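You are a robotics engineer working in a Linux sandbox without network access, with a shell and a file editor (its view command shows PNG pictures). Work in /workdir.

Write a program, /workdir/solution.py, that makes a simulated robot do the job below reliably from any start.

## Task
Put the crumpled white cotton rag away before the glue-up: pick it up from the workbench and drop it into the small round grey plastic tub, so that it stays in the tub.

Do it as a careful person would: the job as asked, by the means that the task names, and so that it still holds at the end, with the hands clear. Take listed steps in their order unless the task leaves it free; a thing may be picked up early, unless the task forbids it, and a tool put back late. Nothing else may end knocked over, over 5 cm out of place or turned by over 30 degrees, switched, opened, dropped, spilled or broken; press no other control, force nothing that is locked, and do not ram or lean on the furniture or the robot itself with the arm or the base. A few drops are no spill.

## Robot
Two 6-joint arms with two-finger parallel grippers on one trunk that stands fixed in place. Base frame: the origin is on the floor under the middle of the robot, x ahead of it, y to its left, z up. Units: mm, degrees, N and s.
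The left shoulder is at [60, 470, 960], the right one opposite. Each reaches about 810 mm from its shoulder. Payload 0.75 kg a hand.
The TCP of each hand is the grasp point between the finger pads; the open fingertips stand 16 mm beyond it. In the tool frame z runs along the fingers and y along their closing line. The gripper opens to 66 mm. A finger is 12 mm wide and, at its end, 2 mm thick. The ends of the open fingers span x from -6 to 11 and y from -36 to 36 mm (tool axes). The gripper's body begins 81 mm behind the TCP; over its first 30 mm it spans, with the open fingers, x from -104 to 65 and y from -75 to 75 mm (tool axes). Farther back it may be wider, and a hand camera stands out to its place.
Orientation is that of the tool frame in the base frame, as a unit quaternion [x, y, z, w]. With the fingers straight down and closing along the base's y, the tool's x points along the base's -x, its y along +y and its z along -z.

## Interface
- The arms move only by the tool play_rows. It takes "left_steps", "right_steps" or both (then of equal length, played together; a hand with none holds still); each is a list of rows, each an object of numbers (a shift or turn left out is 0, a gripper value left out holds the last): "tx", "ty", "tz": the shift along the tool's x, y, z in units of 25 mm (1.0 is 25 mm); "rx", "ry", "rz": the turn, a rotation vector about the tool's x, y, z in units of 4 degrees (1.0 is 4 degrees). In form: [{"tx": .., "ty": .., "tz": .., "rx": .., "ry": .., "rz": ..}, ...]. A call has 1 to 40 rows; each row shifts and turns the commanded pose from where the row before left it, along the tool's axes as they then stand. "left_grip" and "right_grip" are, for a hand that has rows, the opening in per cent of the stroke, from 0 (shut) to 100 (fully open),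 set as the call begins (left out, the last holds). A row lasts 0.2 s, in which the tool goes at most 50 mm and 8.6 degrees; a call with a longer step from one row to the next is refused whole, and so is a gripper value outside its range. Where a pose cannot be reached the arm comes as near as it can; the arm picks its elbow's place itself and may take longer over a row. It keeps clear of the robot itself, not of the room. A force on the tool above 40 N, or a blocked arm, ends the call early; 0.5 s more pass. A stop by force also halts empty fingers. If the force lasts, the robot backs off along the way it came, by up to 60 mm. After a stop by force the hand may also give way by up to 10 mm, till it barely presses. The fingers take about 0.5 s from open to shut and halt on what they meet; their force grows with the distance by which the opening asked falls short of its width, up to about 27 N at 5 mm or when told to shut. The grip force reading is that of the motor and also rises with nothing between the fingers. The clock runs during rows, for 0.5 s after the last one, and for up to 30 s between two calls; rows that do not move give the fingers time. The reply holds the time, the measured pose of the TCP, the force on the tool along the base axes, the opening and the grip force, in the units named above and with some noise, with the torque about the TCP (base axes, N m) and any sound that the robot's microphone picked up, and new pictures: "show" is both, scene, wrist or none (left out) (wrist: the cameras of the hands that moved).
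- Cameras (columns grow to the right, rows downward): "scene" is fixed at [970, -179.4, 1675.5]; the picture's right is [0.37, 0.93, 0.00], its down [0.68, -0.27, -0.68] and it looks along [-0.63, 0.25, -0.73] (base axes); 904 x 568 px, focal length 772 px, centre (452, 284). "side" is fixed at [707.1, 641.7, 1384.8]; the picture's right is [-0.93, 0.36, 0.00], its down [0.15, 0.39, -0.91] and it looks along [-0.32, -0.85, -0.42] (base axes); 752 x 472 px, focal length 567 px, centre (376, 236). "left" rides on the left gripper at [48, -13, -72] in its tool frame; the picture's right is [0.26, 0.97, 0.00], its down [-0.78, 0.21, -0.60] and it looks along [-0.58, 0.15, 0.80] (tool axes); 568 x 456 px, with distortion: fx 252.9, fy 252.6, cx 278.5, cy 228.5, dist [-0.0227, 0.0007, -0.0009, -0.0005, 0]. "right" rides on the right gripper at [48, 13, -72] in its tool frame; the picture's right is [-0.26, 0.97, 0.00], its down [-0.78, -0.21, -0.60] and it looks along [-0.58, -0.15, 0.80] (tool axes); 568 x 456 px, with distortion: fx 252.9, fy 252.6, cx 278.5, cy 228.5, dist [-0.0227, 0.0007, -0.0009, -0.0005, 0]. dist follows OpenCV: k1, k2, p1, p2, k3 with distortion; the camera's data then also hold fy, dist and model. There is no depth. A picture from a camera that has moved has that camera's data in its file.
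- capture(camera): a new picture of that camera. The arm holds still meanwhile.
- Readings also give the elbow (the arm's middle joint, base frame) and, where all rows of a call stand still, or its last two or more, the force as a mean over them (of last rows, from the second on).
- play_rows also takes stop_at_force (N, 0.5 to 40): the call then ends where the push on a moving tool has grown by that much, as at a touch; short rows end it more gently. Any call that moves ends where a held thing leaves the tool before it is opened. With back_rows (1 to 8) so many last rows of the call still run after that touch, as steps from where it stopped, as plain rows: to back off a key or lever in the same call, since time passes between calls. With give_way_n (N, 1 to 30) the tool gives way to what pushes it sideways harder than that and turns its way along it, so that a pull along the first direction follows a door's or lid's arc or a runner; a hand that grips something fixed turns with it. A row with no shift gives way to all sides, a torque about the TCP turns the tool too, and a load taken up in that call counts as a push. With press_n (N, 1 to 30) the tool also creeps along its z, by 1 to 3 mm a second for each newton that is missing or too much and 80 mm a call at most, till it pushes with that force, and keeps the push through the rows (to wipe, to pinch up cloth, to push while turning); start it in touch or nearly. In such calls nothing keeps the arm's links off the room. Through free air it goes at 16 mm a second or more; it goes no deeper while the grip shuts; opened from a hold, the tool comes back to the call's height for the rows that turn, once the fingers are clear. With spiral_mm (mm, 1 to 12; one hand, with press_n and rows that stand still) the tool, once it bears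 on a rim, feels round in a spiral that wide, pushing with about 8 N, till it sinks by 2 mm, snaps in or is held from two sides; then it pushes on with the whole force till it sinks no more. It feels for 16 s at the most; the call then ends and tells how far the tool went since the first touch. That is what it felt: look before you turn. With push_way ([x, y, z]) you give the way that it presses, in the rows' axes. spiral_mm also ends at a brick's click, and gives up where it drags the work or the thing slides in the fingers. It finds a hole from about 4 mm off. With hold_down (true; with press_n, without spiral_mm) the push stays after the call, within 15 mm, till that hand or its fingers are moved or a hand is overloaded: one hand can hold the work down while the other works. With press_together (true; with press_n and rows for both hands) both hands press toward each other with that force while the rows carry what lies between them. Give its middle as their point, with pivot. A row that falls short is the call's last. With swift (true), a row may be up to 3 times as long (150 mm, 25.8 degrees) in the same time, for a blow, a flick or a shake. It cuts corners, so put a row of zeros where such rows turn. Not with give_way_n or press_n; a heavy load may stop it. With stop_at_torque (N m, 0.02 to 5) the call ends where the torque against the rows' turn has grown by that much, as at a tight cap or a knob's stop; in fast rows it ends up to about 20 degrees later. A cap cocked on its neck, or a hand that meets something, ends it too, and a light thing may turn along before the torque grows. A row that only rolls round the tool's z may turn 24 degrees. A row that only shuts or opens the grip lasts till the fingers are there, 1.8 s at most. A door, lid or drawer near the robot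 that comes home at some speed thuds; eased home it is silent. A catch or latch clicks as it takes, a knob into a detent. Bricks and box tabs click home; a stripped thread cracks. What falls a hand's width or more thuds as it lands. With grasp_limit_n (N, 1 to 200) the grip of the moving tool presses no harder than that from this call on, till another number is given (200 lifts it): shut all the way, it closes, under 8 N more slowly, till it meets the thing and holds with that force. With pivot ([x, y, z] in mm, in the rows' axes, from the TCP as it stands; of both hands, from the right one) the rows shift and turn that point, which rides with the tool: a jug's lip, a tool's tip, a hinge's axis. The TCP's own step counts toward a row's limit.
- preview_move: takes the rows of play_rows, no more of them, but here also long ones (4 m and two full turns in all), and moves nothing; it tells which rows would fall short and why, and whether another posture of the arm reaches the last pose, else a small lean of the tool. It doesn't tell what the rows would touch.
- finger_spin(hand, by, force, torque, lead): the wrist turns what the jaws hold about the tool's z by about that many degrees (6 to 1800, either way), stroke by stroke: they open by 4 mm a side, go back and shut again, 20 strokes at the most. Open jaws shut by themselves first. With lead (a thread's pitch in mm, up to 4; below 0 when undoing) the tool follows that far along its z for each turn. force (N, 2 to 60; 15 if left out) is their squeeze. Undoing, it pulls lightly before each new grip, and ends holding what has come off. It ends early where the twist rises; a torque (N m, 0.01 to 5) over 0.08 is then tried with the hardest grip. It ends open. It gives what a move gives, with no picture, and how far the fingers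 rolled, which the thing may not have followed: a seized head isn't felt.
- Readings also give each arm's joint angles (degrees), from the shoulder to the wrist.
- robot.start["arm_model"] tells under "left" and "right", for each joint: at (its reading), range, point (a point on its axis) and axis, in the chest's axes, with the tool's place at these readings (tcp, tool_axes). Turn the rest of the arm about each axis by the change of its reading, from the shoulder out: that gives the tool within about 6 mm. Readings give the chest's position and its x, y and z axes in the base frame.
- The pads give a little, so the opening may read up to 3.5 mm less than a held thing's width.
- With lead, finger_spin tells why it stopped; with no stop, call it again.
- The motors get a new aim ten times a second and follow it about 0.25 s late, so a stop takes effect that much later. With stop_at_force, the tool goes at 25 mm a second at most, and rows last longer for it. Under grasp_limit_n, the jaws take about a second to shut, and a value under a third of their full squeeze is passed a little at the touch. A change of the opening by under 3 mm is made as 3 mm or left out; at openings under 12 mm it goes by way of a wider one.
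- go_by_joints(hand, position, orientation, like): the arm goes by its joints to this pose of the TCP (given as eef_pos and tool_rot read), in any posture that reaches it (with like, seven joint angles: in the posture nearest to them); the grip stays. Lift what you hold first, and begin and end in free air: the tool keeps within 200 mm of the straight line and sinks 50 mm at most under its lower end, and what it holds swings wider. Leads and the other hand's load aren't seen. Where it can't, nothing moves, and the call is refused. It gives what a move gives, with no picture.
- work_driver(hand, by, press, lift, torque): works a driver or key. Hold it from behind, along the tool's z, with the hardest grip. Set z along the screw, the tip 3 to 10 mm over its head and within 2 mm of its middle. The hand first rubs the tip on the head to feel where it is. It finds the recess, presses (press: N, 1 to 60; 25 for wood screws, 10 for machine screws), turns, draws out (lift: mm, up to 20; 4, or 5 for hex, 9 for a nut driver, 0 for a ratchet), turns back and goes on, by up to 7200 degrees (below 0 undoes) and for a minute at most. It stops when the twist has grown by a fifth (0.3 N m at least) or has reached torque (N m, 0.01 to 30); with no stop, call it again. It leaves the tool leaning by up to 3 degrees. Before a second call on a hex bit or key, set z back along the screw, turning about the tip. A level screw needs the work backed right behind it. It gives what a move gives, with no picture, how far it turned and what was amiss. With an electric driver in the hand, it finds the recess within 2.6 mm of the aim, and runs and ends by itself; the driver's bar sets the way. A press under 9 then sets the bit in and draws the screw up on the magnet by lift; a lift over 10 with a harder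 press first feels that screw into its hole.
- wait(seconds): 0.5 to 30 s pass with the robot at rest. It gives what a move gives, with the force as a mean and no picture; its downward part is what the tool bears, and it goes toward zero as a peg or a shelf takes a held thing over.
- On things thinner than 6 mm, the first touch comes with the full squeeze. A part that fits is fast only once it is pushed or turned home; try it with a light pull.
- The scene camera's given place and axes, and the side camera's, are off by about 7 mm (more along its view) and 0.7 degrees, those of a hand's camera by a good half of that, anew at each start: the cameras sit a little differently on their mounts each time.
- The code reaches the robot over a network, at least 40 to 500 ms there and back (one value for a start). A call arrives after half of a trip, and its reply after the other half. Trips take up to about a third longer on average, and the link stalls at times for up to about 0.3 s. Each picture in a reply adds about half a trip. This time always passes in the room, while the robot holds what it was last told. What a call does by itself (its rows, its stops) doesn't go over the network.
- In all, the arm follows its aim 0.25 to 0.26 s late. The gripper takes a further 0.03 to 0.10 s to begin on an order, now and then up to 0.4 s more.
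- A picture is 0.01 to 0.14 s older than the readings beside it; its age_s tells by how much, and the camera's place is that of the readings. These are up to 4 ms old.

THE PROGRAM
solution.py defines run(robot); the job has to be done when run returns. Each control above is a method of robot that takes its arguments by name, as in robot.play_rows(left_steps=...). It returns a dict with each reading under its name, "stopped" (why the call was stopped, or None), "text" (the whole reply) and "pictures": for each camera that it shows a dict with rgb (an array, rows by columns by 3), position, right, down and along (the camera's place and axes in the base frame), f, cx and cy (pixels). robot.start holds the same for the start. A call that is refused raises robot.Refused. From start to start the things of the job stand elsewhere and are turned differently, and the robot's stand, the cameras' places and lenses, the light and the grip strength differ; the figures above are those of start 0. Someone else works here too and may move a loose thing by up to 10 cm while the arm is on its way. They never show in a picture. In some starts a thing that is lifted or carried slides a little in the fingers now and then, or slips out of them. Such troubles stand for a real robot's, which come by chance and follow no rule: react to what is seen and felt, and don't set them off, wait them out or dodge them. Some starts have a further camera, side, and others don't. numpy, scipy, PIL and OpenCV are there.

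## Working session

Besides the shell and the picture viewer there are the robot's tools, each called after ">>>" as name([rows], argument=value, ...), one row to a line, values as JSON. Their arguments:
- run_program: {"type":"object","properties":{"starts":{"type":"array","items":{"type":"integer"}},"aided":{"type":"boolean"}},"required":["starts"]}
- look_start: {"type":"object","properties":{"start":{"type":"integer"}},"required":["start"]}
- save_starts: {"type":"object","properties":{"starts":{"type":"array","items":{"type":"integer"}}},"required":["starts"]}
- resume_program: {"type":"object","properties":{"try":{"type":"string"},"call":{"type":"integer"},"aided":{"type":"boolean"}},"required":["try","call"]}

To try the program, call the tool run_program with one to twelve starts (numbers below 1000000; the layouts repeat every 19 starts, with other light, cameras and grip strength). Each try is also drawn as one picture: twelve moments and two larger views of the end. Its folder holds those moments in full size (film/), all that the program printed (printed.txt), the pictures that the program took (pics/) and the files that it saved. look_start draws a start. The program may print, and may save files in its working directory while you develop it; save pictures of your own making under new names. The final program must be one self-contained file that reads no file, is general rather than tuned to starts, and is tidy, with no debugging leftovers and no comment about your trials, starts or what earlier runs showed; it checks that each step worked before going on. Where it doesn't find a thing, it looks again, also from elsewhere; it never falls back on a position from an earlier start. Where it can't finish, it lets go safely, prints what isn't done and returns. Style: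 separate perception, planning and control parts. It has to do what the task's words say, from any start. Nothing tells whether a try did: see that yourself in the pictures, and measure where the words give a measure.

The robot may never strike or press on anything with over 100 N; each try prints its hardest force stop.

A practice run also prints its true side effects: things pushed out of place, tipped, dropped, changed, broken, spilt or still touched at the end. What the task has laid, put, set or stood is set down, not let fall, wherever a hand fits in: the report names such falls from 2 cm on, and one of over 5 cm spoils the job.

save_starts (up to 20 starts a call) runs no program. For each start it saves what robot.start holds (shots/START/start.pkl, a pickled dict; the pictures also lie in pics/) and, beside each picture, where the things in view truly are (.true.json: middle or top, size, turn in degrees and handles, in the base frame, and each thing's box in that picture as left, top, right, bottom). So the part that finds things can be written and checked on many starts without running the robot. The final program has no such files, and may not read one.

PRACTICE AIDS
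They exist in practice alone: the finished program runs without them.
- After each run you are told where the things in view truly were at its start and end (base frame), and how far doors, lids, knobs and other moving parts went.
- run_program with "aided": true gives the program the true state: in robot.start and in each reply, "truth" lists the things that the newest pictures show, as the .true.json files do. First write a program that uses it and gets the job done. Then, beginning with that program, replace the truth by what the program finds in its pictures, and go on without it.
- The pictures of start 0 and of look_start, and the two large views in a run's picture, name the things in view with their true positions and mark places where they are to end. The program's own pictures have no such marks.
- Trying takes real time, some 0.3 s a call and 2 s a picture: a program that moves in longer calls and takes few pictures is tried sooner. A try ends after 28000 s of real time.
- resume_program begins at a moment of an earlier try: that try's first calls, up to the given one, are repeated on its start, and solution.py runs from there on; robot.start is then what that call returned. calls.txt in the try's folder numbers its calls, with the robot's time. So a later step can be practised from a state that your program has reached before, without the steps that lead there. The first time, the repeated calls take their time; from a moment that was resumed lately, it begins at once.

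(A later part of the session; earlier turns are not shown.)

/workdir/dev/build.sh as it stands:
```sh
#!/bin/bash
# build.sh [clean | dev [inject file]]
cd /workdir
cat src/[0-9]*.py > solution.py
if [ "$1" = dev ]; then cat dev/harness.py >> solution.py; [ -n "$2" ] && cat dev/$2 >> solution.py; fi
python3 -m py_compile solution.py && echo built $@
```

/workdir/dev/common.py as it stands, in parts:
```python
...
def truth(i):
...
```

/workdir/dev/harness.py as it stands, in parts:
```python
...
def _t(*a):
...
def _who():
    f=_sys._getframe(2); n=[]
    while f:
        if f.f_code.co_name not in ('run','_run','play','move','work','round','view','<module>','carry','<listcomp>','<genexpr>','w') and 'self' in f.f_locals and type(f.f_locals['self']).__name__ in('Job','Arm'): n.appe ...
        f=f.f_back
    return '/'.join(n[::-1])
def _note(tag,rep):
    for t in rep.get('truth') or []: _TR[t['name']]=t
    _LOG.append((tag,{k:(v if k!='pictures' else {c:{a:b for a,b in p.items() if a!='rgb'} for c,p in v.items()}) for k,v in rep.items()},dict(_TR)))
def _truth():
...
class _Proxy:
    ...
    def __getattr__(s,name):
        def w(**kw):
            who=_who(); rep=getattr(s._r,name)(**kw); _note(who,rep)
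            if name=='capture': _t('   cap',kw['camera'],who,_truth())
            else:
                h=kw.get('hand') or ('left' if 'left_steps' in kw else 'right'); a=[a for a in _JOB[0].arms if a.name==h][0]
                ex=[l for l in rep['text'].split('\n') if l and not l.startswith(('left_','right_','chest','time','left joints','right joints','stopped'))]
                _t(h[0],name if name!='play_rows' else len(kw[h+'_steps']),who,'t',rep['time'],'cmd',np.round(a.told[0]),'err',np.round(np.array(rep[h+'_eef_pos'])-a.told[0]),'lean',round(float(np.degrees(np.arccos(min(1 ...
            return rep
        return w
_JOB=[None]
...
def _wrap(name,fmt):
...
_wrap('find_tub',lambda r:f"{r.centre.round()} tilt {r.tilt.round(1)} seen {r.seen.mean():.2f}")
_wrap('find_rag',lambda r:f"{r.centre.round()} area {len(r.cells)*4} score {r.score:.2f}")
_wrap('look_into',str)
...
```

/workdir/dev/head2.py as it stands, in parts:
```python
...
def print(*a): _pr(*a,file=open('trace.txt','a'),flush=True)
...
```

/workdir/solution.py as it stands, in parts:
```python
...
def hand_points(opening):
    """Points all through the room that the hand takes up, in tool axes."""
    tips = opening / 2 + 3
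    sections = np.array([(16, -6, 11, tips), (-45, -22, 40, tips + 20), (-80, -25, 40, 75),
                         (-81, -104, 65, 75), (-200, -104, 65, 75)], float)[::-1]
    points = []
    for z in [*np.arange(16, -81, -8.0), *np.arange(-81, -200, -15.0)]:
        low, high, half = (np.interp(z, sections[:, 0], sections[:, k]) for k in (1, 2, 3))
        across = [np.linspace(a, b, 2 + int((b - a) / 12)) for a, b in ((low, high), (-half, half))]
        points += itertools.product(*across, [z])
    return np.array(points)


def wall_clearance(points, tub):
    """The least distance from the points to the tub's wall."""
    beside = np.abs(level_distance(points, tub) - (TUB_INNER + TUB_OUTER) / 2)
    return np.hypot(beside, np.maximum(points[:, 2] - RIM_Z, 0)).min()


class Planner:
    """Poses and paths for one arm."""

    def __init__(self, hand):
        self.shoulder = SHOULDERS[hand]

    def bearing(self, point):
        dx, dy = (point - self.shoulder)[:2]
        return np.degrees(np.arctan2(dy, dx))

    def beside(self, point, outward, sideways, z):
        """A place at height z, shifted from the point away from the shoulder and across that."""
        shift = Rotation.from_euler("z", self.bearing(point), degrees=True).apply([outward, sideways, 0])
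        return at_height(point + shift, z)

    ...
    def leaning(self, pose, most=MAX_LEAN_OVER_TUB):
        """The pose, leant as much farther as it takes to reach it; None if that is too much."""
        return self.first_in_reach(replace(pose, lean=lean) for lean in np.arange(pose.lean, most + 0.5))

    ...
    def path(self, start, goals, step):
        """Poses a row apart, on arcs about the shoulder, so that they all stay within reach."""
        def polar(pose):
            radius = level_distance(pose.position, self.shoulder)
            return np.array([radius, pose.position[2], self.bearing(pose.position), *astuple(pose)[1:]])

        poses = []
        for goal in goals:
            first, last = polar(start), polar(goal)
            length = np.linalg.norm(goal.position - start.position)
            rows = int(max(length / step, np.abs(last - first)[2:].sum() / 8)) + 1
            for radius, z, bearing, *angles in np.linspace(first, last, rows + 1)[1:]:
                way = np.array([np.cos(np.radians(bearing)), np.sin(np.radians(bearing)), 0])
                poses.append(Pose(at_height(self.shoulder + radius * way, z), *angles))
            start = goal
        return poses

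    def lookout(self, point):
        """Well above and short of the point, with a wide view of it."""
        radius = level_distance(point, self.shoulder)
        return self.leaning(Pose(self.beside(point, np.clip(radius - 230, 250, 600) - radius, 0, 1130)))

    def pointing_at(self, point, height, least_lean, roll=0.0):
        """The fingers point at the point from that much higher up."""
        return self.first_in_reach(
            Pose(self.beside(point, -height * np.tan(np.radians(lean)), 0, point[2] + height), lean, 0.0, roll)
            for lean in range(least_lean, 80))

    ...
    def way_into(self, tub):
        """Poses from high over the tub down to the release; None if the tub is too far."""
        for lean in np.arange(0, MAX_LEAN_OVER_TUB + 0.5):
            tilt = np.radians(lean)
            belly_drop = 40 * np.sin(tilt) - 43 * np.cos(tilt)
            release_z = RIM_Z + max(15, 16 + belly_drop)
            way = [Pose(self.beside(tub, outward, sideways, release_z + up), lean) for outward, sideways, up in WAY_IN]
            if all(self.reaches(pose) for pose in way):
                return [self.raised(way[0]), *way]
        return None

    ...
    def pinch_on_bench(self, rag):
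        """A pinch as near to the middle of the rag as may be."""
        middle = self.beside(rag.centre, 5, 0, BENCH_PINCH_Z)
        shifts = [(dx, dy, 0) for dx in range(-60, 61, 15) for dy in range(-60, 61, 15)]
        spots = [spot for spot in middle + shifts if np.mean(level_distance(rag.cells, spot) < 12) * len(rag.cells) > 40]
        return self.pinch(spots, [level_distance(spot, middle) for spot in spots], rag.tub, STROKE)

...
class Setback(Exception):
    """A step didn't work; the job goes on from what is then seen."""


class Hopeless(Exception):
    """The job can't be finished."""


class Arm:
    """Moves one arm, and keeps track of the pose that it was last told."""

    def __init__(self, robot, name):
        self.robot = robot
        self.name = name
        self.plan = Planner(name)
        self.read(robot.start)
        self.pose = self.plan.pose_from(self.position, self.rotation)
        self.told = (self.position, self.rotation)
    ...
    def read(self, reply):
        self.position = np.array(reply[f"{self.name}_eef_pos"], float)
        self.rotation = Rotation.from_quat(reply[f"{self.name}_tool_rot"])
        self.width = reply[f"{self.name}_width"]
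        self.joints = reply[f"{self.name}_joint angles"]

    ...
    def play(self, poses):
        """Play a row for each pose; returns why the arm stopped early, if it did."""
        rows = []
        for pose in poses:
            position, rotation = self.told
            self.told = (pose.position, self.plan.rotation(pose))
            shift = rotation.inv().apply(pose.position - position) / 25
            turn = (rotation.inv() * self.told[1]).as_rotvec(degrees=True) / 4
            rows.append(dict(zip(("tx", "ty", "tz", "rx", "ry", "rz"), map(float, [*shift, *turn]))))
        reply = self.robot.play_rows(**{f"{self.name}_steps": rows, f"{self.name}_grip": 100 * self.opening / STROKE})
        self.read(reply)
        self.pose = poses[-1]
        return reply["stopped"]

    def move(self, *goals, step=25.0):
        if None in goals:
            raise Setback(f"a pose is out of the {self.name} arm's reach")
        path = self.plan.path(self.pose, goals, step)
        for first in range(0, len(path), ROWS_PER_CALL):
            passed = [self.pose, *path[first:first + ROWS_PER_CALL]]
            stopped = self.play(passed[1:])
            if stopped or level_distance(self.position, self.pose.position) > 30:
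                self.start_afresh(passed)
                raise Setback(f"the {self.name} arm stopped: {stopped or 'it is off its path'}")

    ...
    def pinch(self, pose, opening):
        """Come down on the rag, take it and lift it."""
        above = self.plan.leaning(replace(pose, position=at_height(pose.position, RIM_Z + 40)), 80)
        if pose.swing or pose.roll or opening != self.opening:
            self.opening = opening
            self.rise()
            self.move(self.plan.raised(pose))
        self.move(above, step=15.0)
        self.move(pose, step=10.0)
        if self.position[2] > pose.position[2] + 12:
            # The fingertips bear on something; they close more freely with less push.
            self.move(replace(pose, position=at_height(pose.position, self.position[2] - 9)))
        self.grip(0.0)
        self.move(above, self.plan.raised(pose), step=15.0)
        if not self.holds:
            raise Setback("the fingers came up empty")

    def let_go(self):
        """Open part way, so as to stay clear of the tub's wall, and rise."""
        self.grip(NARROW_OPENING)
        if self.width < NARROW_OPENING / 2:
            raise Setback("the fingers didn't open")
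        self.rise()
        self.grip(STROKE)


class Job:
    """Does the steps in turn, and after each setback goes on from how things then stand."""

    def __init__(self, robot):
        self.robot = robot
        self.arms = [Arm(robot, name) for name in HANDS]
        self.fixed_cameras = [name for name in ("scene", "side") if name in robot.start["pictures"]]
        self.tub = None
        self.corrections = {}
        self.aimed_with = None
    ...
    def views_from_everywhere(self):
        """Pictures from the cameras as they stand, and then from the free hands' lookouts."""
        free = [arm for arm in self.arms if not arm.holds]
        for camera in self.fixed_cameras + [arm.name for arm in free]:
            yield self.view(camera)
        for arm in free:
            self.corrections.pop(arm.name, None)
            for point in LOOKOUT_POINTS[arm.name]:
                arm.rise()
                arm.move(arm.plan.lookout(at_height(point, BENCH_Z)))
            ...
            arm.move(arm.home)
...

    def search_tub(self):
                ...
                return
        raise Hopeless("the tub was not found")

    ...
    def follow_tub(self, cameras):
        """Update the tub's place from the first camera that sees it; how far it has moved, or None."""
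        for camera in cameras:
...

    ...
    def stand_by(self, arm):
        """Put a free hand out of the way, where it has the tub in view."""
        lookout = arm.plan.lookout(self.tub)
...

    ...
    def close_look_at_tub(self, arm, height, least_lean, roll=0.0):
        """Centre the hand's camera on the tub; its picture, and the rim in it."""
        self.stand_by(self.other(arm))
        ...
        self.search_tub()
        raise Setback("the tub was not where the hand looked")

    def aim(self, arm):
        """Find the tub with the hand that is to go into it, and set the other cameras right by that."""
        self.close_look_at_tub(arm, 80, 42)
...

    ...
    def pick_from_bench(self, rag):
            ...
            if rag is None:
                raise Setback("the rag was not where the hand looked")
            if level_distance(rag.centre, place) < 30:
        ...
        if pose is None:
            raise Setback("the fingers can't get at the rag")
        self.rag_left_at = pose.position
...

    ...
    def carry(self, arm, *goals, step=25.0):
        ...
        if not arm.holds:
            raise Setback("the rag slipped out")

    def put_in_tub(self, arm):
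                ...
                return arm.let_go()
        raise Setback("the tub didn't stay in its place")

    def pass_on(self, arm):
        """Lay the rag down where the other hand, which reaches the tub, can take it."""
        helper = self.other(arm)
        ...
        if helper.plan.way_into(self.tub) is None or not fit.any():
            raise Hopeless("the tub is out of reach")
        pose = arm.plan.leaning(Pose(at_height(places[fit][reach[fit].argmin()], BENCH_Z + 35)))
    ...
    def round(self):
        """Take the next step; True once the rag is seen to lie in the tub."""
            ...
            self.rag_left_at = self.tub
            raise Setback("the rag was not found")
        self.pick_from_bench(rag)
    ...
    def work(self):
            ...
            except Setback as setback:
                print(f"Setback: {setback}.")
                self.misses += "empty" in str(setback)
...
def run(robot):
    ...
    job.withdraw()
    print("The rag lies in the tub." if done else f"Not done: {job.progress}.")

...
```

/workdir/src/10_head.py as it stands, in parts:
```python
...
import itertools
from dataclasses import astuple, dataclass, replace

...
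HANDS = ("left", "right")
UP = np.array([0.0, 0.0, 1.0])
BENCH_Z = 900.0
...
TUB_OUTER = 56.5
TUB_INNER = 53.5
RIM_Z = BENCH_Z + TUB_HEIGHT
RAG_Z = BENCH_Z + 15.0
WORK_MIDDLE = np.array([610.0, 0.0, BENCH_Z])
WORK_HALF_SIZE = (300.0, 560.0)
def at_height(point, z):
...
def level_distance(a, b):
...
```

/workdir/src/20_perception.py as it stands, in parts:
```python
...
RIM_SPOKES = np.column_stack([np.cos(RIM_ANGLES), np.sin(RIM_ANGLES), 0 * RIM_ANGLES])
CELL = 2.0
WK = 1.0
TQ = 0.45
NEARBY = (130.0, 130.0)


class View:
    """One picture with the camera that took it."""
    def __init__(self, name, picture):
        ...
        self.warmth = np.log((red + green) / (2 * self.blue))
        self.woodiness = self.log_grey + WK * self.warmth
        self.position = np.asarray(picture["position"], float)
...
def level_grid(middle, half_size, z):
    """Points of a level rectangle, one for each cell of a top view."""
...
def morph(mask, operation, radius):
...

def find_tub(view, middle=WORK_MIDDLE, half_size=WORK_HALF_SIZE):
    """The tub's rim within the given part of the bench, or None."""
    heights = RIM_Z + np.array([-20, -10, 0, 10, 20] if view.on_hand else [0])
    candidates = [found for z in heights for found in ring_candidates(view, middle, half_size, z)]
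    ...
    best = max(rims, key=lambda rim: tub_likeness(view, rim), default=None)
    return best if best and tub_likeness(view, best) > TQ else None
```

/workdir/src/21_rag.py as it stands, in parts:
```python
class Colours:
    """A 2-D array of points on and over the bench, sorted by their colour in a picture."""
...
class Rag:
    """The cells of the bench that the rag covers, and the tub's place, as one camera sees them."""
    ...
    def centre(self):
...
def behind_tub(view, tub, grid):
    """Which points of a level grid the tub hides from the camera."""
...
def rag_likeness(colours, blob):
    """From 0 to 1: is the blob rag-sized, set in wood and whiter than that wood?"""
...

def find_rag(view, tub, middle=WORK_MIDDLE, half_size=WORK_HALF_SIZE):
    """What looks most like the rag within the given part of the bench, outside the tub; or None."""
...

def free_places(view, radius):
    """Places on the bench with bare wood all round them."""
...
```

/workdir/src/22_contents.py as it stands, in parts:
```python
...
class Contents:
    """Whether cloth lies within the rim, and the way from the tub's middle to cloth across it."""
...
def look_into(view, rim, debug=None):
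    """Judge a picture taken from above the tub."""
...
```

```bash
cd /workdir; cp -r src dev/src_011; python3 - <<'E'
import re
p='src/20_perception.py'; s=open(p).read()
s=s.replace("WK = 1.0\nTQ = 0.45\n","")
s=s.replace("self.log_grey + WK * self.warmth","self.log_grey + self.warmth")
s=s.replace('''def find_tub(view, middle=WORK_MIDDLE, half_size=WORK_HALF_SIZE):
    """The tub's rim within the given part of the bench, or None."""
    heights''','''def find_tub(view, near=None):
    """The tub's rim, near the given place or else anywhere on the bench; or None."""
    middle, half_size, least = (WORK_MIDDLE, WORK_HALF_SIZE, 0.55) if near is None else (near, (130, 130), 0.5)
    heights''')
s=s.replace("> TQ else None","> least else None").replace("NEARBY = (130.0, 130.0)\n","")
open(p,'w').write(s)
p='src/21_rag.py'; s=open(p).read()
a=s.index('def find_rag'); b=s.index('def free_places')
s=s[:a]+'''def find_rags(view, tub, near=None):
    """What might be the rag, near the given place or else anywhere outside the tub; the best first."""
    rim = find_tub(view, tub)
    tub = rim.centre if rim else tub
    grid = level_grid(*((WORK_MIDDLE, WORK_HALF_SIZE) if near is None else (near, (200, 200))), RAG_Z)
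    colours = Colours(view, grid)
    dark = morph(morph(colours.dark, cv2.MORPH_OPEN, 5), cv2.MORPH_DILATE, 4)
    cloth = morph(colours.pale & ~dark & ~behind_tub(view, tub, grid), cv2.MORPH_OPEN, 4)
    cloth = ndimage.binary_fill_holes(morph(cloth, cv2.MORPH_CLOSE, 6))
    labels, count = ndimage.label(morph(cloth, cv2.MORPH_OPEN, 8))
    blobs = [labels == label for label in range(1, count + 1)]
    rags = [Rag(grid[blob], tub, rag_likeness(colours, blob)) for blob in blobs]
    return sorted((rag for rag in rags if rag.score > 0.3), key=lambda rag: -rag.score)


'''+s[b:]
open(p,'w').write(s)
p='src/10_head.py'; s=open(p).read()
s=s.replace("from dataclasses import astuple, dataclass, replace","import math\nfrom dataclasses import astuple, dataclass, replace")
open(p,'w').write(s)
E
cat > src/30_planning.py <<'E'


# ------------------------------------------------------------------ planning

SHOULDERS = {"left": np.array([60.0, 470.0, 960.0]), "right": np.array([60.0, -470.0, 960.0])}
FINGERS_DOWN = Rotation.from_euler("y", 180, degrees=True)
TCP_TO_WRIST = 200.0
EASY_STRETCH = 575.0
FULL_STRETCH = 593.0
MAX_LEAN_ON_BENCH = 58
MAX_LEAN_IN_AIR = 70
MAX_ROLL = 165.0
STROKE = 66.0
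NARROW_OPENING = 36.0
CARRY_Z = 1150.0
CLEAR_Z = RIM_Z + 40.0
BENCH_PINCH_Z = BENCH_Z + 7.0

# The hanging rag is about as wide as the tub, and lies outward of the leaning fingers. Brushing it
# along the rim on the way down folds its flaps in: (outward, sideways, above the release).
WAY_IN = ((-35, 0, 80), (-35, 0, 30), (-30, 25, 20), (-25, -25, 12), (-15, 0, 5), (10, 0, 0))


@dataclass(frozen=True)
class Pose:
    """A place of the TCP. From straight down the fingers lean away from the shoulder and
    sideways to that; roll turns the hand about them."""
    position: np.ndarray
    lean: float = 0.0
    side_lean: float = 0.0
    roll: float = 0.0


def hand_points(opening):
    """Points all through the room that the hand takes up, in tool axes."""
    tips = opening / 2 + 3
    sections = np.array([(-200, -104, 65, 75), (-81, -104, 65, 75), (-80, -25, 40, 75),
                         (-45, -22, 40, tips + 16), (16, -6, 11, tips)], float)
    points = []
    for z in [*np.arange(16, -81, -8.0), *np.arange(-81, -200, -15.0)]:
        low, high, half = (np.interp(z, sections[:, 0], sections[:, k]) for k in (1, 2, 3))
        across = [np.linspace(a, b, 2 + int((b - a) / 12)) for a, b in ((low, high), (-half, half))]
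        points += itertools.product(*across, [z])
    return np.array(points)


def wall_clearance(points, tub):
    """The least distance from the points to the tub's wall."""
    beside = np.abs(level_distance(points, tub) - TUB_WALL)
    return np.hypot(beside, np.maximum(points[:, 2] - RIM_Z, 0)).min()


class Planner:
    """Poses and paths for one arm."""

    def __init__(self, hand):
        self.shoulder = SHOULDERS[hand]
        self.stretch_given_up = 0.0

    def bearing(self, point):
        dx, dy = (point - self.shoulder)[:2]
        return np.degrees(np.arctan2(dy, dx))

    def facing(self, point):
        return Rotation.from_euler("z", self.bearing(point), degrees=True)

    def beside(self, point, outward, sideways, z):
        """A place at height z, shifted from the point away from the shoulder and across that."""
        return at_height(point + self.facing(point).apply([outward, sideways, 0]), z)

    def rotation(self, pose):
        tilt, roll = Rotation.from_rotvec([[pose.side_lean, -pose.lean, 0], [0, 0, pose.roll]], degrees=True)
        return self.facing(pose.position) * tilt * FINGERS_DOWN * roll

    def pose_from(self, position, rotation):
        local = self.facing(position).inv() * rotation
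        x, y, z = local.apply([0, 0, 1])
        lean, side_lean = np.degrees(np.arctan2(np.hypot(x, y), -z)) * np.array([x, y]) / (np.hypot(x, y) + 1e-12)
        pose = Pose(position, lean, side_lean)
        return replace(pose, roll=(self.rotation(pose).inv() * rotation).as_rotvec(degrees=True)[2])

    def reaches(self, pose, max_lean=MAX_LEAN_IN_AIR):
        """Near full stretch the joints' friction reads as a large force, so the arm
        stretches that far only when the hand can't lean much more."""
        x, y, z = pose.position - self.shoulder
        tilt = math.hypot(pose.lean, pose.side_lean)
        back = TCP_TO_WRIST * math.sin(math.radians(tilt)) / (tilt + 1e-9)
        stretch = math.hypot(math.hypot(x, y) - back * pose.lean, back * pose.side_lean,
                             z + TCP_TO_WRIST * math.cos(math.radians(tilt)))
        allowed = EASY_STRETCH + (FULL_STRETCH - EASY_STRETCH) * max(1 - (max_lean - tilt) / 15, 0)
        return stretch <= allowed - self.stretch_given_up

    def leaning(self, pose):
        """The pose, leant as much farther as it takes to reach it; None if that is too much."""
        leans = [pose.lean, *range(int(pose.lean) + 1, MAX_LEAN_IN_AIR + 1)]
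        return next(filter(self.reaches, (replace(pose, lean=lean) for lean in leans)), None)

    def path(self, start, goals, step):
        """Poses a row apart, on arcs about the shoulder, so that they all stay within reach."""
        def polar(pose):
            radius = level_distance(pose.position, self.shoulder)
            return np.array([radius, pose.position[2], self.bearing(pose.position), *astuple(pose)[1:]])

        poses = []
        for goal in goals:
            first, last = polar(start), polar(goal)
            length = np.linalg.norm(goal.position - start.position)
            rows = int(max(length / step, np.abs(last - first)[2:].sum() / 8)) + 1
            for radius, z, bearing, *angles in np.linspace(first, last, rows + 1)[1:]:
                way = np.array([np.cos(np.radians(bearing)), np.sin(np.radians(bearing)), 0])
                poses.append(Pose(at_height(self.shoulder + radius * way, z), *angles))
            start = goal
        return poses

    def lookout(self, point):
        """Well above and short of the point, with a wide view of it."""
        radius = level_distance(point, self.shoulder)
        return self.leaning(Pose(self.beside(point, np.clip(radius - 230, 250, 600) - radius, 0, 1130)))

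    def pointing_at(self, point, height, least_lean, roll=0.0):
        """The fingers point at the point from that much higher up."""
        poses = (Pose(self.beside(point, -height * np.tan(np.radians(lean)), 0, point[2] + height), lean, 0.0, roll)
                 for lean in range(least_lean, 80))
        return next(filter(self.reaches, poses), None)

    def raised(self, pose, z=CARRY_Z):
        """The pose at height z, drawn in towards the shoulder if it can't be reached there."""
        radius = level_distance(pose.position, self.shoulder)
        least = np.clip(radius - 690, 0, 60) * np.clip((z - pose.position[2]) / 150, 0, 1)
        nearer = (replace(pose, position=self.beside(pose.position, -inward, 0, z)) for inward in least + np.arange(0, 200, 5))
        return next(filter(None, map(self.leaning, nearer)), None)

    def way_into(self, tub):
        """Poses from high over the tub down to the release; None if the tub is too far."""
        for lean in range(32, MAX_LEAN_IN_AIR + 1):
            belly_drop = 40 * np.sin(np.radians(lean)) - 43 * np.cos(np.radians(lean))
            release_z = RIM_Z + max(15, 16 + belly_drop)
            way = [Pose(self.beside(tub, outward, sideways, release_z + up), lean) for outward, sideways, up in WAY_IN]
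            if all(map(self.reaches, way)):
                return [self.raised(way[0]), *way]
        return None

    def pinch(self, spots, tub, opening, margin):
        """Of the (cost, place) spots, the cheapest pose that is in reach and clear of the tub, and its cost."""
        options = []
        for (cost, spot), tilt, swing in itertools.product(spots, range(1, MAX_LEAN_ON_BENCH + 1, 3), range(-60, 61, 20)):
            pose = Pose(spot, tilt * math.cos(math.radians(swing)), tilt * math.sin(math.radians(swing)))
            if self.reaches(pose, MAX_LEAN_ON_BENCH):
                # The jaws close along a level line, or nearly so.
                rolls = (0, -45, 45, -90, 90, -135, 135, -180, 180) if tilt < 20 else (0, -180, 180)
                options += [(cost + 0.3 * tilt + 0.4 * abs(swing) + 0.05 * abs(roll), pose, roll - swing) for roll in rolls]
        hand = hand_points(opening)
        for cost, pose, roll in sorted(options, key=lambda option: option[0]):
            if abs(roll) > 180:
                continue
            pose = replace(pose, roll=np.clip(roll, -MAX_ROLL, MAX_ROLL))
            points = self.rotation(pose).apply(hand) + pose.position
            # The bench stops the fingertips, and with them the hand, above a pose that lies too deep.
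            points[:, 2] += max(BENCH_Z - points[hand[:, 2] > 0, 2].min(), 0)
            if points[hand[:, 2] < -30, 2].min() > BENCH_Z + 3 and wall_clearance(points, tub) > margin:
                return pose, cost
        return None, np.inf

    def pinch_on_bench(self, rag):
        """A pinch as near to the middle of the rag as may be."""
        middle = self.beside(rag.centre, 5, 0, BENCH_PINCH_Z)
        places = [middle + (dx, dy, 0) for dx in range(-60, 61, 15) for dy in range(-60, 61, 15)]
        spots = [(level_distance(place, middle), place) for place in places
                 if np.sum(level_distance(rag.cells, place) < 12) * CELL ** 2 > 160]
        return self.pinch(spots, rag.tub, STROKE, 12)

    def pinch_at_wall(self, tub, overhang, inside):
        """A pinch near the foot of the tub's wall, below the place where the rag lies over the rim."""
        side, heights = (-1, (25, 32, 39, 46)) if inside else (1, (7, 15))
        spots = [(1.5 * (gap + height), at_height(tub + (TUB_WALL + side * gap) * overhang, BENCH_Z + height))
                 for gap in (20, 26, 32, 38, 44) for height in heights]
        return self.pinch(spots, tub, NARROW_OPENING, 5)

    def tuck(self, pinch, tub, overhang):
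        """Poses that draw pinched cloth away from the rim, and lower it into the middle of the tub."""
        places = [at_height(tub - 25 * overhang, CLEAR_Z + 15), at_height(tub, RIM_Z + 5)]
        return [self.leaning(replace(pinch, position=place)) for place in places]
E
sed -i 's/^TUB_INNER = 53.5/TUB_INNER = 53.5\nTUB_WALL = (TUB_INNER + TUB_OUTER) \/ 2/' src/10_head.py
cat > src/40_control.py <<'E'


# ------------------------------------------------------------------- control

ROWS_PER_CALL = 40
MAX_ROUNDS = 16
MAX_TUCKS = 4
RELEASE_OPENING = 42.0
LOOKOUT_POINTS = {"left": ((680, 150), (520, -60), (520, 330)), "right": ((520, -60), (680, 100), (620, -280))}


class Setback(Exception):
    """A step didn't work; the job goes on from what is then seen."""


class Hopeless(Exception):
    """The job can't be finished."""


class Arm:
    """Moves one arm, and keeps track of the pose that it was last told."""

    def __init__(self, robot, name):
        self.robot = robot
        self.name = name
        self.plan = Planner(name)
        self.read(robot.start)
        self.pose = self.home = self.measured
        self.opening = STROKE
        self.empty_pinches = 0

    def read(self, reply):
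        position = np.array(reply[f"{self.name}_eef_pos"], float)
        self.measured = self.plan.pose_from(position, Rotation.from_quat(reply[f"{self.name}_tool_rot"]))
        self.width = reply[f"{self.name}_width"]

    @property
    def holds(self):
        return self.opening == 0 and self.width > 0.7

    def play(self, poses):
        """Play a row for each pose."""
        rows = []
        for before, after in zip([self.pose, *poses], poses):
            to_tool = self.plan.rotation(before).inv()
            shift = to_tool.apply(after.position - before.position) / 25
            turn = (to_tool * self.plan.rotation(after)).as_rotvec(degrees=True) / 4
            rows.append(dict(zip(("tx", "ty", "tz", "rx", "ry", "rz"), map(float, [*shift, *turn]))))
        try:
            reply = self.robot.play_rows(**{f"{self.name}_steps": rows, f"{self.name}_grip": 100 * self.opening / STROKE})
        except self.robot.Refused as refusal:
            raise Setback(f"a move of the {self.name} arm was refused: {refusal}") from refusal
        self.read(reply)
        # A stop makes the measured pose the commanded one.
        self.pose = self.measured if reply["stopped"] else poses[-1]
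        if reply["stopped"]:
            if "force" in reply["stopped"]:
                self.plan.stretch_given_up = min(self.plan.stretch_given_up + 5, 15)
            raise Setback(reply["stopped"])
        if level_distance(self.measured.position, self.pose.position) > 30:
            raise Setback(f"the {self.name} arm is off its path")

    def move(self, *goals, step=25.0):
        if None in goals:
            raise Setback(f"a pose is out of the {self.name} arm's reach")
        path = self.plan.path(self.pose, goals, step)
        for first in range(0, len(path), ROWS_PER_CALL):
            self.play(path[first:first + ROWS_PER_CALL])

    def grip(self, opening):
        self.opening = opening
        self.play([self.pose] * 2)

    def rise(self):
        """Straight up until clear of the tub, and on to the carrying height."""
        if self.pose.position[2] < CLEAR_Z:
            self.move(self.plan.raised(self.pose, CLEAR_Z), self.plan.raised(self.pose), step=15.0)
        elif self.pose.position[2] < RIM_Z + 130:
            self.move(self.plan.raised(self.pose), step=20.0)

    def travel(self, pose):
        """Go to a pose by way of the carrying height."""
        if pose is None:
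            raise Setback(f"a pose is out of the {self.name} arm's reach")
        self.rise()
        self.move(self.plan.raised(pose), pose)

    def pinch(self, pose, opening):
        """Come down on the rag, take it and draw it up a little."""
        pose = replace(pose, position=pose.position - min(4 * self.empty_pinches, 12) * UP)
        above = self.plan.raised(pose, CLEAR_Z)
        if pose.side_lean or pose.roll or opening != self.opening:
            self.opening = opening
            self.travel(self.plan.raised(pose))
        self.move(above, step=15.0)
        self.move(pose, step=10.0)
        if self.measured.position[2] > pose.position[2] + 12:
            # The fingertips bear on something; they close more freely with less push.
            self.move(replace(pose, position=at_height(pose.position, self.measured.position[2] - 9)))
        self.grip(0.0)
        self.move(above, step=12.0)
        self.empty_pinches = 0 if self.holds else self.empty_pinches + 1
        if not self.holds:
            raise Setback("the fingers came up empty")

    def carry(self, *goals, step=25.0):
        self.move(*goals, step=step)
        if not self.holds:
            raise Setback("the rag slipped out")

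    def let_go(self):
        """Open part way, so as to stay clear of the tub's wall, and rise."""
        self.grip(RELEASE_OPENING)
        if self.width < RELEASE_OPENING / 2:
            self.grip(RELEASE_OPENING + 4)
        self.rise()
        self.grip(STROKE)

    def lay_down(self, place):
        pose = self.plan.leaning(Pose(at_height(place, BENCH_Z + 40)))
        self.rise()
        self.carry(pose and self.plan.raised(pose))
        self.carry(pose, step=12.0)
        self.let_go()


class Job:
    """Does the steps in turn, and after each setback goes on from how things then stand."""

    def __init__(self, robot):
        self.robot = robot
        self.arms = [Arm(robot, name) for name in HANDS]
        self.fixed_cameras = [name for name in ("scene", "side") if name in robot.start["pictures"]]
        self.tub = None
        self.corrections = {}
        self.aimed_with = None
        self.picked_at = None
        self.false_rags = []
        self.failed_searches = 0
        self.tucks = 0
        self.contents = Contents(False, None)

    def other(self, arm):
        return self.arms[1 - self.arms.index(arm)]

    def holder(self):
        return next((arm for arm in self.arms if arm.holds), None)

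    def nearest_arm(self, place):
        return min(self.arms, key=lambda arm: level_distance(place, arm.plan.shoulder))

    def view(self, camera):
        return View(camera, self.robot.capture(camera=camera)["pictures"][camera])

    def views_from_everywhere(self):
        """Pictures from the cameras as they stand, and then from the free hands' lookouts."""
        free = [arm for arm in self.arms if not arm.holds]
        for camera in self.fixed_cameras + [arm.name for arm in free]:
            yield self.view(camera)
        for arm in free:
            self.corrections.pop(arm.name, None)
            for point in LOOKOUT_POINTS[arm.name]:
                arm.rise()
                arm.move(arm.plan.lookout(at_height(point, BENCH_Z)))
                yield self.view(arm.name)
            arm.move(arm.home)
        for camera in self.fixed_cameras:
            yield self.view(camera)

    def search_tub(self):
        for view in self.views_from_everywhere():
            rim = find_tub(view)
            if rim:
                self.tub = at_height(rim.centre + self.corrections.get(view.name, 0), RIM_Z)
                return
        raise Hopeless("the tub was not found")

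    def search_rag(self):
        found = []
        for view in self.views_from_everywhere():
            found += [rag for rag in find_rags(view, self.tub)
                      if all(level_distance(rag.centre, place) > 50 for place in self.false_rags)]
            if any(rag.score > 0.68 for rag in found):
                break
        if found:
            return max(found, key=lambda rag: rag.score)
        self.false_rags.clear()
        self.failed_searches += 1
        raise (Setback if self.failed_searches < 2 else Hopeless)("the rag was not found")

    def follow_tub(self, cameras):
        """Update the tub's place from the first camera that sees it; how far it has moved, or None."""
        for camera in cameras:
            rim = find_tub(self.view(camera), self.tub)
            if rim:
                tub = at_height(rim.centre + self.corrections.get(camera, 0), RIM_Z)
                shift = level_distance(tub, self.tub)
                if shift > 8:
                    self.tub = tub
                return shift
        return None

    def watching_cameras(self, arm):
        cameras = ["scene", self.other(arm).name, "side"]
        return [camera for camera in cameras if camera in self.corrections] or self.fixed_cameras

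    def stand_by(self, arm):
        """Put a free hand out of the way, where it has the tub in view."""
        lookout = arm.plan.lookout(self.tub)
        if np.linalg.norm(lookout.position - arm.pose.position) > 25 or arm.pose.roll or arm.pose.side_lean:
            self.corrections.pop(arm.name, None)
            arm.rise()
            arm.move(lookout)

    def learn_correction(self, camera):
        rim = find_tub(self.view(camera), self.tub)
        self.corrections.pop(camera, None)
        if rim and level_distance(rim.centre, self.tub) < 70:
            self.corrections[camera] = self.tub - rim.centre

    def close_look_at_tub(self, arm, height, least_lean, roll=0.0):
        """Centre the hand's camera on the tub; its picture, and the rim in it."""
        self.stand_by(self.other(arm))
        self.corrections.pop(arm.name, None)
        self.aimed_with = None
        for _ in range(3):
            arm.travel(arm.plan.pointing_at(self.tub, height, least_lean, roll))
            view = self.view(arm.name)
            rim = find_tub(view, self.tub)
            if rim is None:
                break
            shift = level_distance(rim.centre, self.tub)
            self.tub = at_height(rim.centre, RIM_Z)
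            if shift < 22:
                return view, rim
        self.stand_by(arm)
        self.search_tub()
        raise Setback("the tub was not where the hand looked")

    def aim(self, arm):
        """Find the tub with the hand that is to go into it, and set the other cameras right by that."""
        self.close_look_at_tub(arm, 80, 42)
        for camera in self.fixed_cameras + [self.other(arm).name]:
            self.learn_correction(camera)
        self.aimed_with = arm

    def inspect(self):
        self.follow_tub(self.fixed_cameras)
        arm = self.nearest_arm(self.tub)
        roll = MAX_ROLL if arm.name == "right" else -MAX_ROLL
        self.contents = look_into(*self.close_look_at_tub(arm, 165, 14, roll))

    def choose_arm(self, rag):
        """The arm with the easiest pinch; if it can be, one that also reaches the tub."""
        def cost(arm):
            way = arm.plan.way_into(self.tub)
            return arm.plan.pinch_on_bench(rag)[1] + (0.3 * way[-1].lean if way else 100)

        costs = [cost(arm) for arm in self.arms]
        return self.arms[np.argmin(costs)] if np.isfinite(min(costs)) else self.nearest_arm(rag.centre)

    def close_look_at_rag(self, arm, place):
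        for _ in range(4):
            arm.travel(arm.plan.pointing_at(place, 90, 40))
            self.follow_tub(self.watching_cameras(arm))
            rags = find_rags(self.view(arm.name), self.tub, place)
            if not rags or rags[0].score < 0.45:
                self.false_rags.append(place)
                break
            if level_distance(rags[0].centre, place) < 30:
                return rags[0]
            place = rags[0].centre
        raise Setback("the rag was not where the hand looked")

    def pick_from_bench(self, rag):
        arm = self.choose_arm(rag)
        if self.aimed_with is not arm and arm.plan.way_into(self.tub):
            self.aim(arm)
        self.stand_by(self.other(arm))
        pose, _ = arm.plan.pinch_on_bench(self.close_look_at_rag(arm, rag.centre))
        if pose is None:
            raise Setback("the fingers can't get at the rag")
        self.picked_at = pose.position
        arm.pinch(pose, STROKE)

    def pick_from_rim(self):
        """Take a rag that lies over the rim; if most of it is inside, just tuck the rest in."""
        inside, overhang = self.contents.filled, self.contents.overhang
        self.tucks += 1
        arm = min(self.arms, key=lambda arm: arm.plan.pinch_at_wall(self.tub, overhang, inside)[1])
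        self.aim(arm)
        pose, _ = arm.plan.pinch_at_wall(self.tub, overhang, inside)
        if pose is None:
            raise Setback("the fingers can't get at the rag")
        arm.pinch(pose, NARROW_OPENING)
        if inside:
            arm.carry(*arm.plan.tuck(pose, self.tub, overhang), step=10.0)
            arm.let_go()

    def put_in_tub(self, arm):
        helper = self.other(arm)
        arm.rise()
        for _ in range(5):
            self.stand_by(helper)
            if helper.name not in self.corrections:
                self.learn_correction(helper.name)
            way = arm.plan.way_into(self.tub)
            if way is None:
                return self.pass_on(arm)
            arm.carry(way[0])
            shift = self.follow_tub(self.watching_cameras(arm))
            if shift is None:
                arm.carry(arm.plan.lookout(self.tub))
                self.search_tub()
            elif shift <= 8:
                arm.carry(way[1], step=15.0)
                arm.carry(*way[2:], step=8.0)
                return arm.let_go()
        raise Setback("the tub didn't stay in its place")

    def pass_on(self, arm):
        """Lay the rag down where the other hand, which reaches the tub, can take it."""
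        places = np.vstack([free_places(self.view(camera), 80) for camera in self.fixed_cameras])
        reach = np.maximum(*(level_distance(places, each.plan.shoulder) for each in self.arms))
        fit = (level_distance(places, self.tub) > 190) & (reach < 740)
        if self.other(arm).plan.way_into(self.tub) is None or not fit.any():
            raise Hopeless("the tub is out of reach")
        arm.lay_down(places[fit][reach[fit].argmin()])

    def next_step(self):
        """Do what comes next; True when there is nothing more to do."""
        if self.holder():
            self.put_in_tub(self.holder())
            return False
        for arm in self.arms:
            arm.rise()
            if arm.opening != STROKE:
                arm.grip(STROKE)
        if self.tub is None:
            self.search_tub()
        if self.picked_at is not None:
            self.inspect()
            if self.contents.overhang is not None and self.tucks < MAX_TUCKS:
                self.pick_from_rim()
                return False
            if self.contents.filled:
                return True
            for arm in self.arms:
                self.stand_by(arm)
        self.pick_from_bench(self.search_rag())
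        return False

    def work(self):
        for _ in range(MAX_ROUNDS):
            try:
                if self.next_step():
                    return
            except Setback as setback:
                print(f"Setback: {setback}.")
        raise Hopeless("there were too many setbacks")

    def withdraw(self):
        """Lay down a rag that is still held, and take the hands back to where they began."""
        for arm in self.arms:
            for _ in range(3):
                try:
                    if arm.holds:
                        arm.lay_down(self.picked_at)
                    arm.rise()
                    arm.opening = STROKE
                    arm.move(arm.home)
                    break
                except Setback as setback:
                    print(f"Setback: {setback}.")


def run(robot):
    job = Job(robot)
    try:
        job.work()
        whole = job.contents.overhang is None
        report = "The rag lies in the tub." if whole else "Not quite done: a flap of the rag still lies over the tub's rim."
    except Hopeless as reason:
        report = f"Not done: the rag is not known to be in the tub, as {reason}."
    job.withdraw()
    print(report)
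E
python3 - <<'E'
p='/workdir/dev/harness.py'; s=open(p).read()
s=s.replace("'round','view'","'next_step','travel','view'")
a=s.index("                _t(h[0],name"); b=s.index("            return rep\n")
s=s[:a]+'''                f=_sys._getframe(1); c=f.f_locals['poses'][-1]; R=a.plan.rotation(c); st=np.linalg.norm(c.position-R.apply([0,0,200])-a.plan.shoulder)
                ex=[l for l in ex if not l.startswith('stops so far')]
                _t(h[0],len(kw[h+'_steps']),who,'t',rep['time'],'cmd',np.round(c.position),'err',np.round(np.array(rep[h+'_eef_pos'])-c.position),'ang',[round(float(x)) for x in (c.lean,c.side_lean,c.roll)],'st',round(st),'F',np.round(rep[h+'_wrist_force']),'w',rep[h+'_width'],rep['stopped'] or '',ex or '')
'''+s[b:]
s=s.replace('''_wrap('find_rag',lambda r:f"{r.centre.round()} area {len(r.cells)*4} score {r.score:.2f}")''','''_wrap('find_rags',lambda rs:[f"{r.centre.round()} area {len(r.cells)*4} score {r.score:.2f}" for r in rs[:3]])''')
open(p,'w').write(s)
E
cat > dev/t_plan.py <<'E'
from common import *
import time
exec(''.join(open(f).read() for f in sorted(glob.glob('/workdir/src/[123]*.py'))))
P={h:Planner(h) for h in HANDS}
rng=np.random.default_rng(0)
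for _ in range(200):
    p=Pose(np.array([500,0,1000.]),*rng.uniform(-60,60,2),rng.uniform(-170,170)); q=P['left'].pose_from(p.position,P['left'].rotation(p))
    assert np.allclose(astuple(p)[1:],astuple(q)[1:],atol=1e-6)
def st(pl,c): return round(np.linalg.norm(c.position-pl.rotation(c).apply([0,0,200])-pl.shoulder))
f=lambda pl,c: None if c is None else f"r{level_distance(c.position,pl.shoulder):.0f} z{c.position[2]:.0f} l{c.lean:.0f}/{c.side_lean:.0f}/{c.roll:.0f} s{st(pl,c)}"
for i in range(19):
    s=start(i); v=View('scene',s['pictures']['scene']); tub=at_height(truth(i)['duct end cap']['centre'],RIM_Z)
    rag=find_rags(v,tub)[0]; rag.cells=rag.cells-rag.centre+at_height(truth(i)['cotton rag']['centre'],RAG_Z)
    pl=P['left']; t0=time.time(); p,c=pl.pinch_on_bench(rag); t1=time.time()-t0; w=pl.way_into(tub)
    print(i,'pinch',f(pl,p),'| above',f(pl,pl.raised(p,CLEAR_Z)),'| up',f(pl,pl.raised(p)),'| way',f(pl,w[0]),f(pl,w[1]),f(pl,w[-1]),'| out',f(pl,pl.raised(w[-1])),'%.2f'%t1)
for i in (4,6,18,0):
    tub=at_height(truth(i)['duct end cap']['centre'],RIM_Z)
    for inside in (True,False):
      for a in range(0,72,12):
        t0=time.time(); o=[(P[h].pinch_at_wall(tub,RIM_SPOKES[a],inside),h) for h in HANDS]; (p,c),h=min(o,key=lambda x:x[0][1])
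        print(i,inside,a*5,h,f(P[h],p),'rad',None if p is None else round(level_distance(p.position,tub)),'%.2f'%(time.time()-t0))
E
cd dev; python3 t_plan.py
```

```text
0 pinch r722 z907 l49/0/0 s576 | above r701 z1005 l50/0/0 s575 | up r690 z1150 l63/0/0 s584 | way r686 z1150 l62/0/0 s583 r686 z1072 l58/0/0 s560 r731 z992 l58/0/0 s578 | out r690 z1150 l63/0/0 s584 0.03
1 pinch r744 z907 l55/0/0 s583 | above r709 z1005 l55/0/0 s568 | up r690 z1150 l63/0/0 s584 | way r629 z1150 l50/0/0 s572 r629 z1060 l40/0/0 s561 r674 z980 l40/0/0 s572 | out r674 z1150 l60/0/0 s578 0.04
2 pinch r722 z907 l49/0/0 s576 | above r701 z1005 l50/0/0 s575 | up r690 z1150 l63/0/0 s584 | way r659 z1150 l57/0/0 s575 r659 z1063 l49/0/0 s559 r704 z983 l49/0/0 s574 | out r690 z1150 l63/0/0 s584 0.03
3 pinch r722 z907 l49/0/0 s576 | above r701 z1005 l50/0/0 s575 | up r690 z1150 l63/0/0 s584 | way r673 z1150 l60/0/0 s578 r673 z1069 l55/0/0 s557 r718 z989 l55/0/0 s573 | out r690 z1150 l63/0/0 s584 0.04
4 pinch r722 z907 l49/0/0 s576 | above r701 z1005 l50/0/0 s575 | up r690 z1150 l63/0/0 s584 | way r681 z1150 l61/0/0 s582 r681 z1071 l57/0/0 s558 r726 z991 l57/0/0 s576 | out r690 z1150 l63/0/0 s584 0.04
5 pinch r744 z907 l55/0/0 s583 | above r709 z1005 l55/0/0 s568 | up r690 z1150 l63/0/0 s584 | way r688 z1150 l63/0/0 s582 r688 z1073 l59/0/0 s560 r733 z993 l59/0/0 s578 | out r690 z1150 l63/0/0 s584 0.03
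6 pinch r748 z907 l55/0/0 s587 | above r710 z1005 l55/0/0 s569 | up r690 z1150 l63/0/0 s584 | way r701 z1150 l66/0/0 s585 r711 z1080 l66/0/0 s565 r756 z1000 l66/0/0 s586 | out r696 z1150 l66/0/0 s581 0.02
7 pinch r699 z907 l43/0/0 s570 | above r693 z1005 l48/0/0 s573 | up r690 z1150 l63/0/0 s584 | way r659 z1150 l57/0/0 s575 r659 z1063 l49/0/0 s560 r704 z983 l49/0/0 s574 | out r690 z1150 l63/0/0 s584 0.03
8 pinch r722 z907 l49/0/0 s576 | above r701 z1005 l50/0/0 s575 | up r690 z1150 l63/0/0 s584 | way r664 z1150 l58/0/0 s576 r664 z1065 l51/0/0 s559 r709 z985 l51/0/0 s574 | out r690 z1150 l63/0/0 s584 0.02
9 pinch r744 z907 l55/0/0 s583 | above r709 z1005 l55/0/0 s568 | up r690 z1150 l63/0/0 s584 | way r618 z1150 l47/0/0 s574 r618 z1060 l36/0/0 s565 r663 z980 l36/0/0 s575 | out r663 z1150 l58/0/0 s575 0.03
10 pinch r744 z907 l55/0/0 s583 | above r709 z1005 l55/0/0 s568 | up r690 z1150 l63/0/0 s584 | way r664 z1150 l58/0/0 s577 r664 z1065 l51/0/0 s559 r709 z985 l51/0/0 s574 | out r690 z1150 l63/0/0 s584 0.03
11 pinch r678 z907 l37/0/0 s568 | above r678 z1005 l43/0/0 s575 | up r678 z1150 l61/0/0 s579 | way r609 z1150 l45/0/0 s573 r609 z1060 l34/0/0 s564 r654 z980 l34/0/0 s573 | out r654 z1150 l56/0/0 s574 0.03
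12 pinch r722 z907 l49/0/0 s576 | above r701 z1005 l50/0/0 s575 | up r690 z1150 l63/0/0 s584 | way r626 z1150 l49/0/0 s573 r626 z1060 l39/0/0 s562 r671 z980 l39/0/0 s573 | out r671 z1150 l59/0/0 s579 0.03
13 pinch r744 z907 l55/0/0 s583 | above r709 z1005 l55/0/0 s568 | up r690 z1150 l63/0/0 s584 | way r694 z1150 l64/0/0 s585 r698 z1076 l62/0/0 s562 r743 z996 l62/0/0 s582 | out r690 z1150 l63/0/0 s584 0.03
14 pinch r699 z907 l43/0/0 s570 | above r693 z1005 l48/0/0 s573 | up r690 z1150 l63/0/0 s584 | way r586 z1150 l40/0/0 s572 r586 z1060 l32/0/0 s551 r631 z980 l32/0/0 s559 | out r631 z1150 l50/0/0 s575 0.03
15 pinch r699 z907 l43/0/0 s570 | above r693 z1005 l48/0/0 s573 | up r690 z1150 l63/0/0 s584 | way r657 z1150 l57/0/0 s573 r657 z1062 l48/0/0 s560 r702 z982 l48/0/0 s575 | out r690 z1150 l63/0/0 s584 0.02
16 pinch r748 z907 l55/0/0 s587 | above r710 z1005 l55/0/0 s569 | up r690 z1150 l63/0/0 s584 | way r672 z1150 l59/0/0 s580 r672 z1068 l54/0/0 s558 r717 z988 l54/0/0 s574 | out r690 z1150 l63/0/0 s584 0.02
17 pinch r678 z907 l37/0/0 s568 | above r678 z1005 l43/0/0 s575 | up r678 z1150 l61/0/0 s579 | way r691 z1150 l63/0/0 s584 r691 z1074 l60/0/0 s561 r736 z994 l60/0/0 s579 | out r690 z1150 l63/0/0 s584 0.03
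18 pinch r722 z907 l49/0/0 s576 | above r701 z1005 l50/0/0 s575 | up r690 z1150 l63/0/0 s584 | way r572 z1150 l36/0/0 s574 r572 z1060 l32/0/0 s538 r617 z980 l32/0/0 s545 | out r617 z1150 l47/0/0 s573 0.03
4 True 0 right r505 z925 l10/-8/40 s498 rad 23 0.34
4 True 60 right r510 z925 l12/4/-20 s494 rad 23 0.26
4 True 120 right r490 z925 l1/0/-90 s514 rad 11 0.48
4 True 180 right r480 z925 l1/0/-135 s504 rad 11 0.49
4 True 240 right r478 z925 l1/0/165 s502 rad 11 0.51
4 True 300 right r486 z925 l1/0/90 s510 rad 11 0.38
4 False 0 right r556 z907 l1/0/-135 s572 rad 87 0.09
4 False 60 left r678 z907 l40/0/0 s558 rad 87 0.21
4 False 120 left r641 z907 l25/0/0 s571 rad 75 0.09
4 False 180 right r435 z907 l13/0/45 s415 rad 75 0.03
4 False 240 right r418 z907 l9/3/-20 s411 rad 75 0.05
4 False 300 right r478 z907 l13/0/-90 s456 rad 81 0.04
6 True 0 left None rad None 0.15
6 True 60 right r685 z946 l40/15/160 s574 rad 23 0.14
6 True 120 left None rad None 0.24
6 True 180 left None rad None 0.35
6 True 240 left None rad None 0.30
6 True 300 left None rad None 0.24
6 False 0 left None rad None 0.03
6 False 60 left r727 z907 l49/0/0 s581 rad 93 0.03
6 False 120 left r674 z907 l35/-13/20 s572 rad 75 0.05
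6 False 180 right r606 z907 l16/0/45 s568 rad 75 0.02
6 False 240 right r594 z907 l19/0/-45 s547 rad 75 0.01
6 False 300 right r657 z907 l40/15/-20 s539 rad 87 0.04
18 True 0 left r614 z932 l19/0/-135 s573 rad 11 0.33
18 True 60 left r602 z946 l19/0/-135 s565 rad 17 0.56
18 True 120 left r596 z946 l16/0/-165 s570 rad 11 0.86
18 True 180 left r599 z946 l16/0/165 s572 rad 11 0.90
18 True 240 left r610 z939 l19/0/135 s570 rad 11 0.62
18 True 300 left r623 z932 l22/0/165 s570 rad 17 0.35
18 False 0 left None rad None 0.12
18 False 60 left r591 z907 l18/-6/65 s548 rad 75 0.03
18 False 120 left r535 z907 l13/0/0 s510 rad 75 0.04
18 False 180 left r556 z907 l13/0/-45 s531 rad 75 0.02
18 False 240 right r591 z907 l10/0/0 s574 rad 75 0.08
18 False 300 right r640 z907 l26/10/-20 s566 rad 87 0.10
0 True 0 right r548 z925 l10/-8/40 s538 rad 23 0.31
0 True 60 right r552 z925 l12/4/-20 s534 rad 23 0.20
0 True 120 right r532 z925 l1/0/-90 s554 rad 11 0.43
0 True 180 right r522 z925 l1/0/-135 s544 rad 11 0.45
0 True 240 right r520 z925 l1/0/165 s542 rad 11 0.48
0 True 300 right r528 z925 l1/0/90 s550 rad 11 0.36
0 False 0 right r599 z907 l12/10/-130 s575 rad 87 0.17
0 False 60 left r687 z907 l43/0/0 s559 rad 87 0.26
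0 False 120 left r646 z907 l28/0/0 s566 rad 75 0.09
0 False 180 right r475 z907 l13/0/45 s453 rad 75 0.03
0 False 240 right r460 z907 l9/3/-20 s451 rad 75 0.03
0 False 300 right r522 z907 l13/0/-90 s497 rad 81 0.08
```

```bash
cd /workdir; dev/build.sh dev
```

```text
built dev
```

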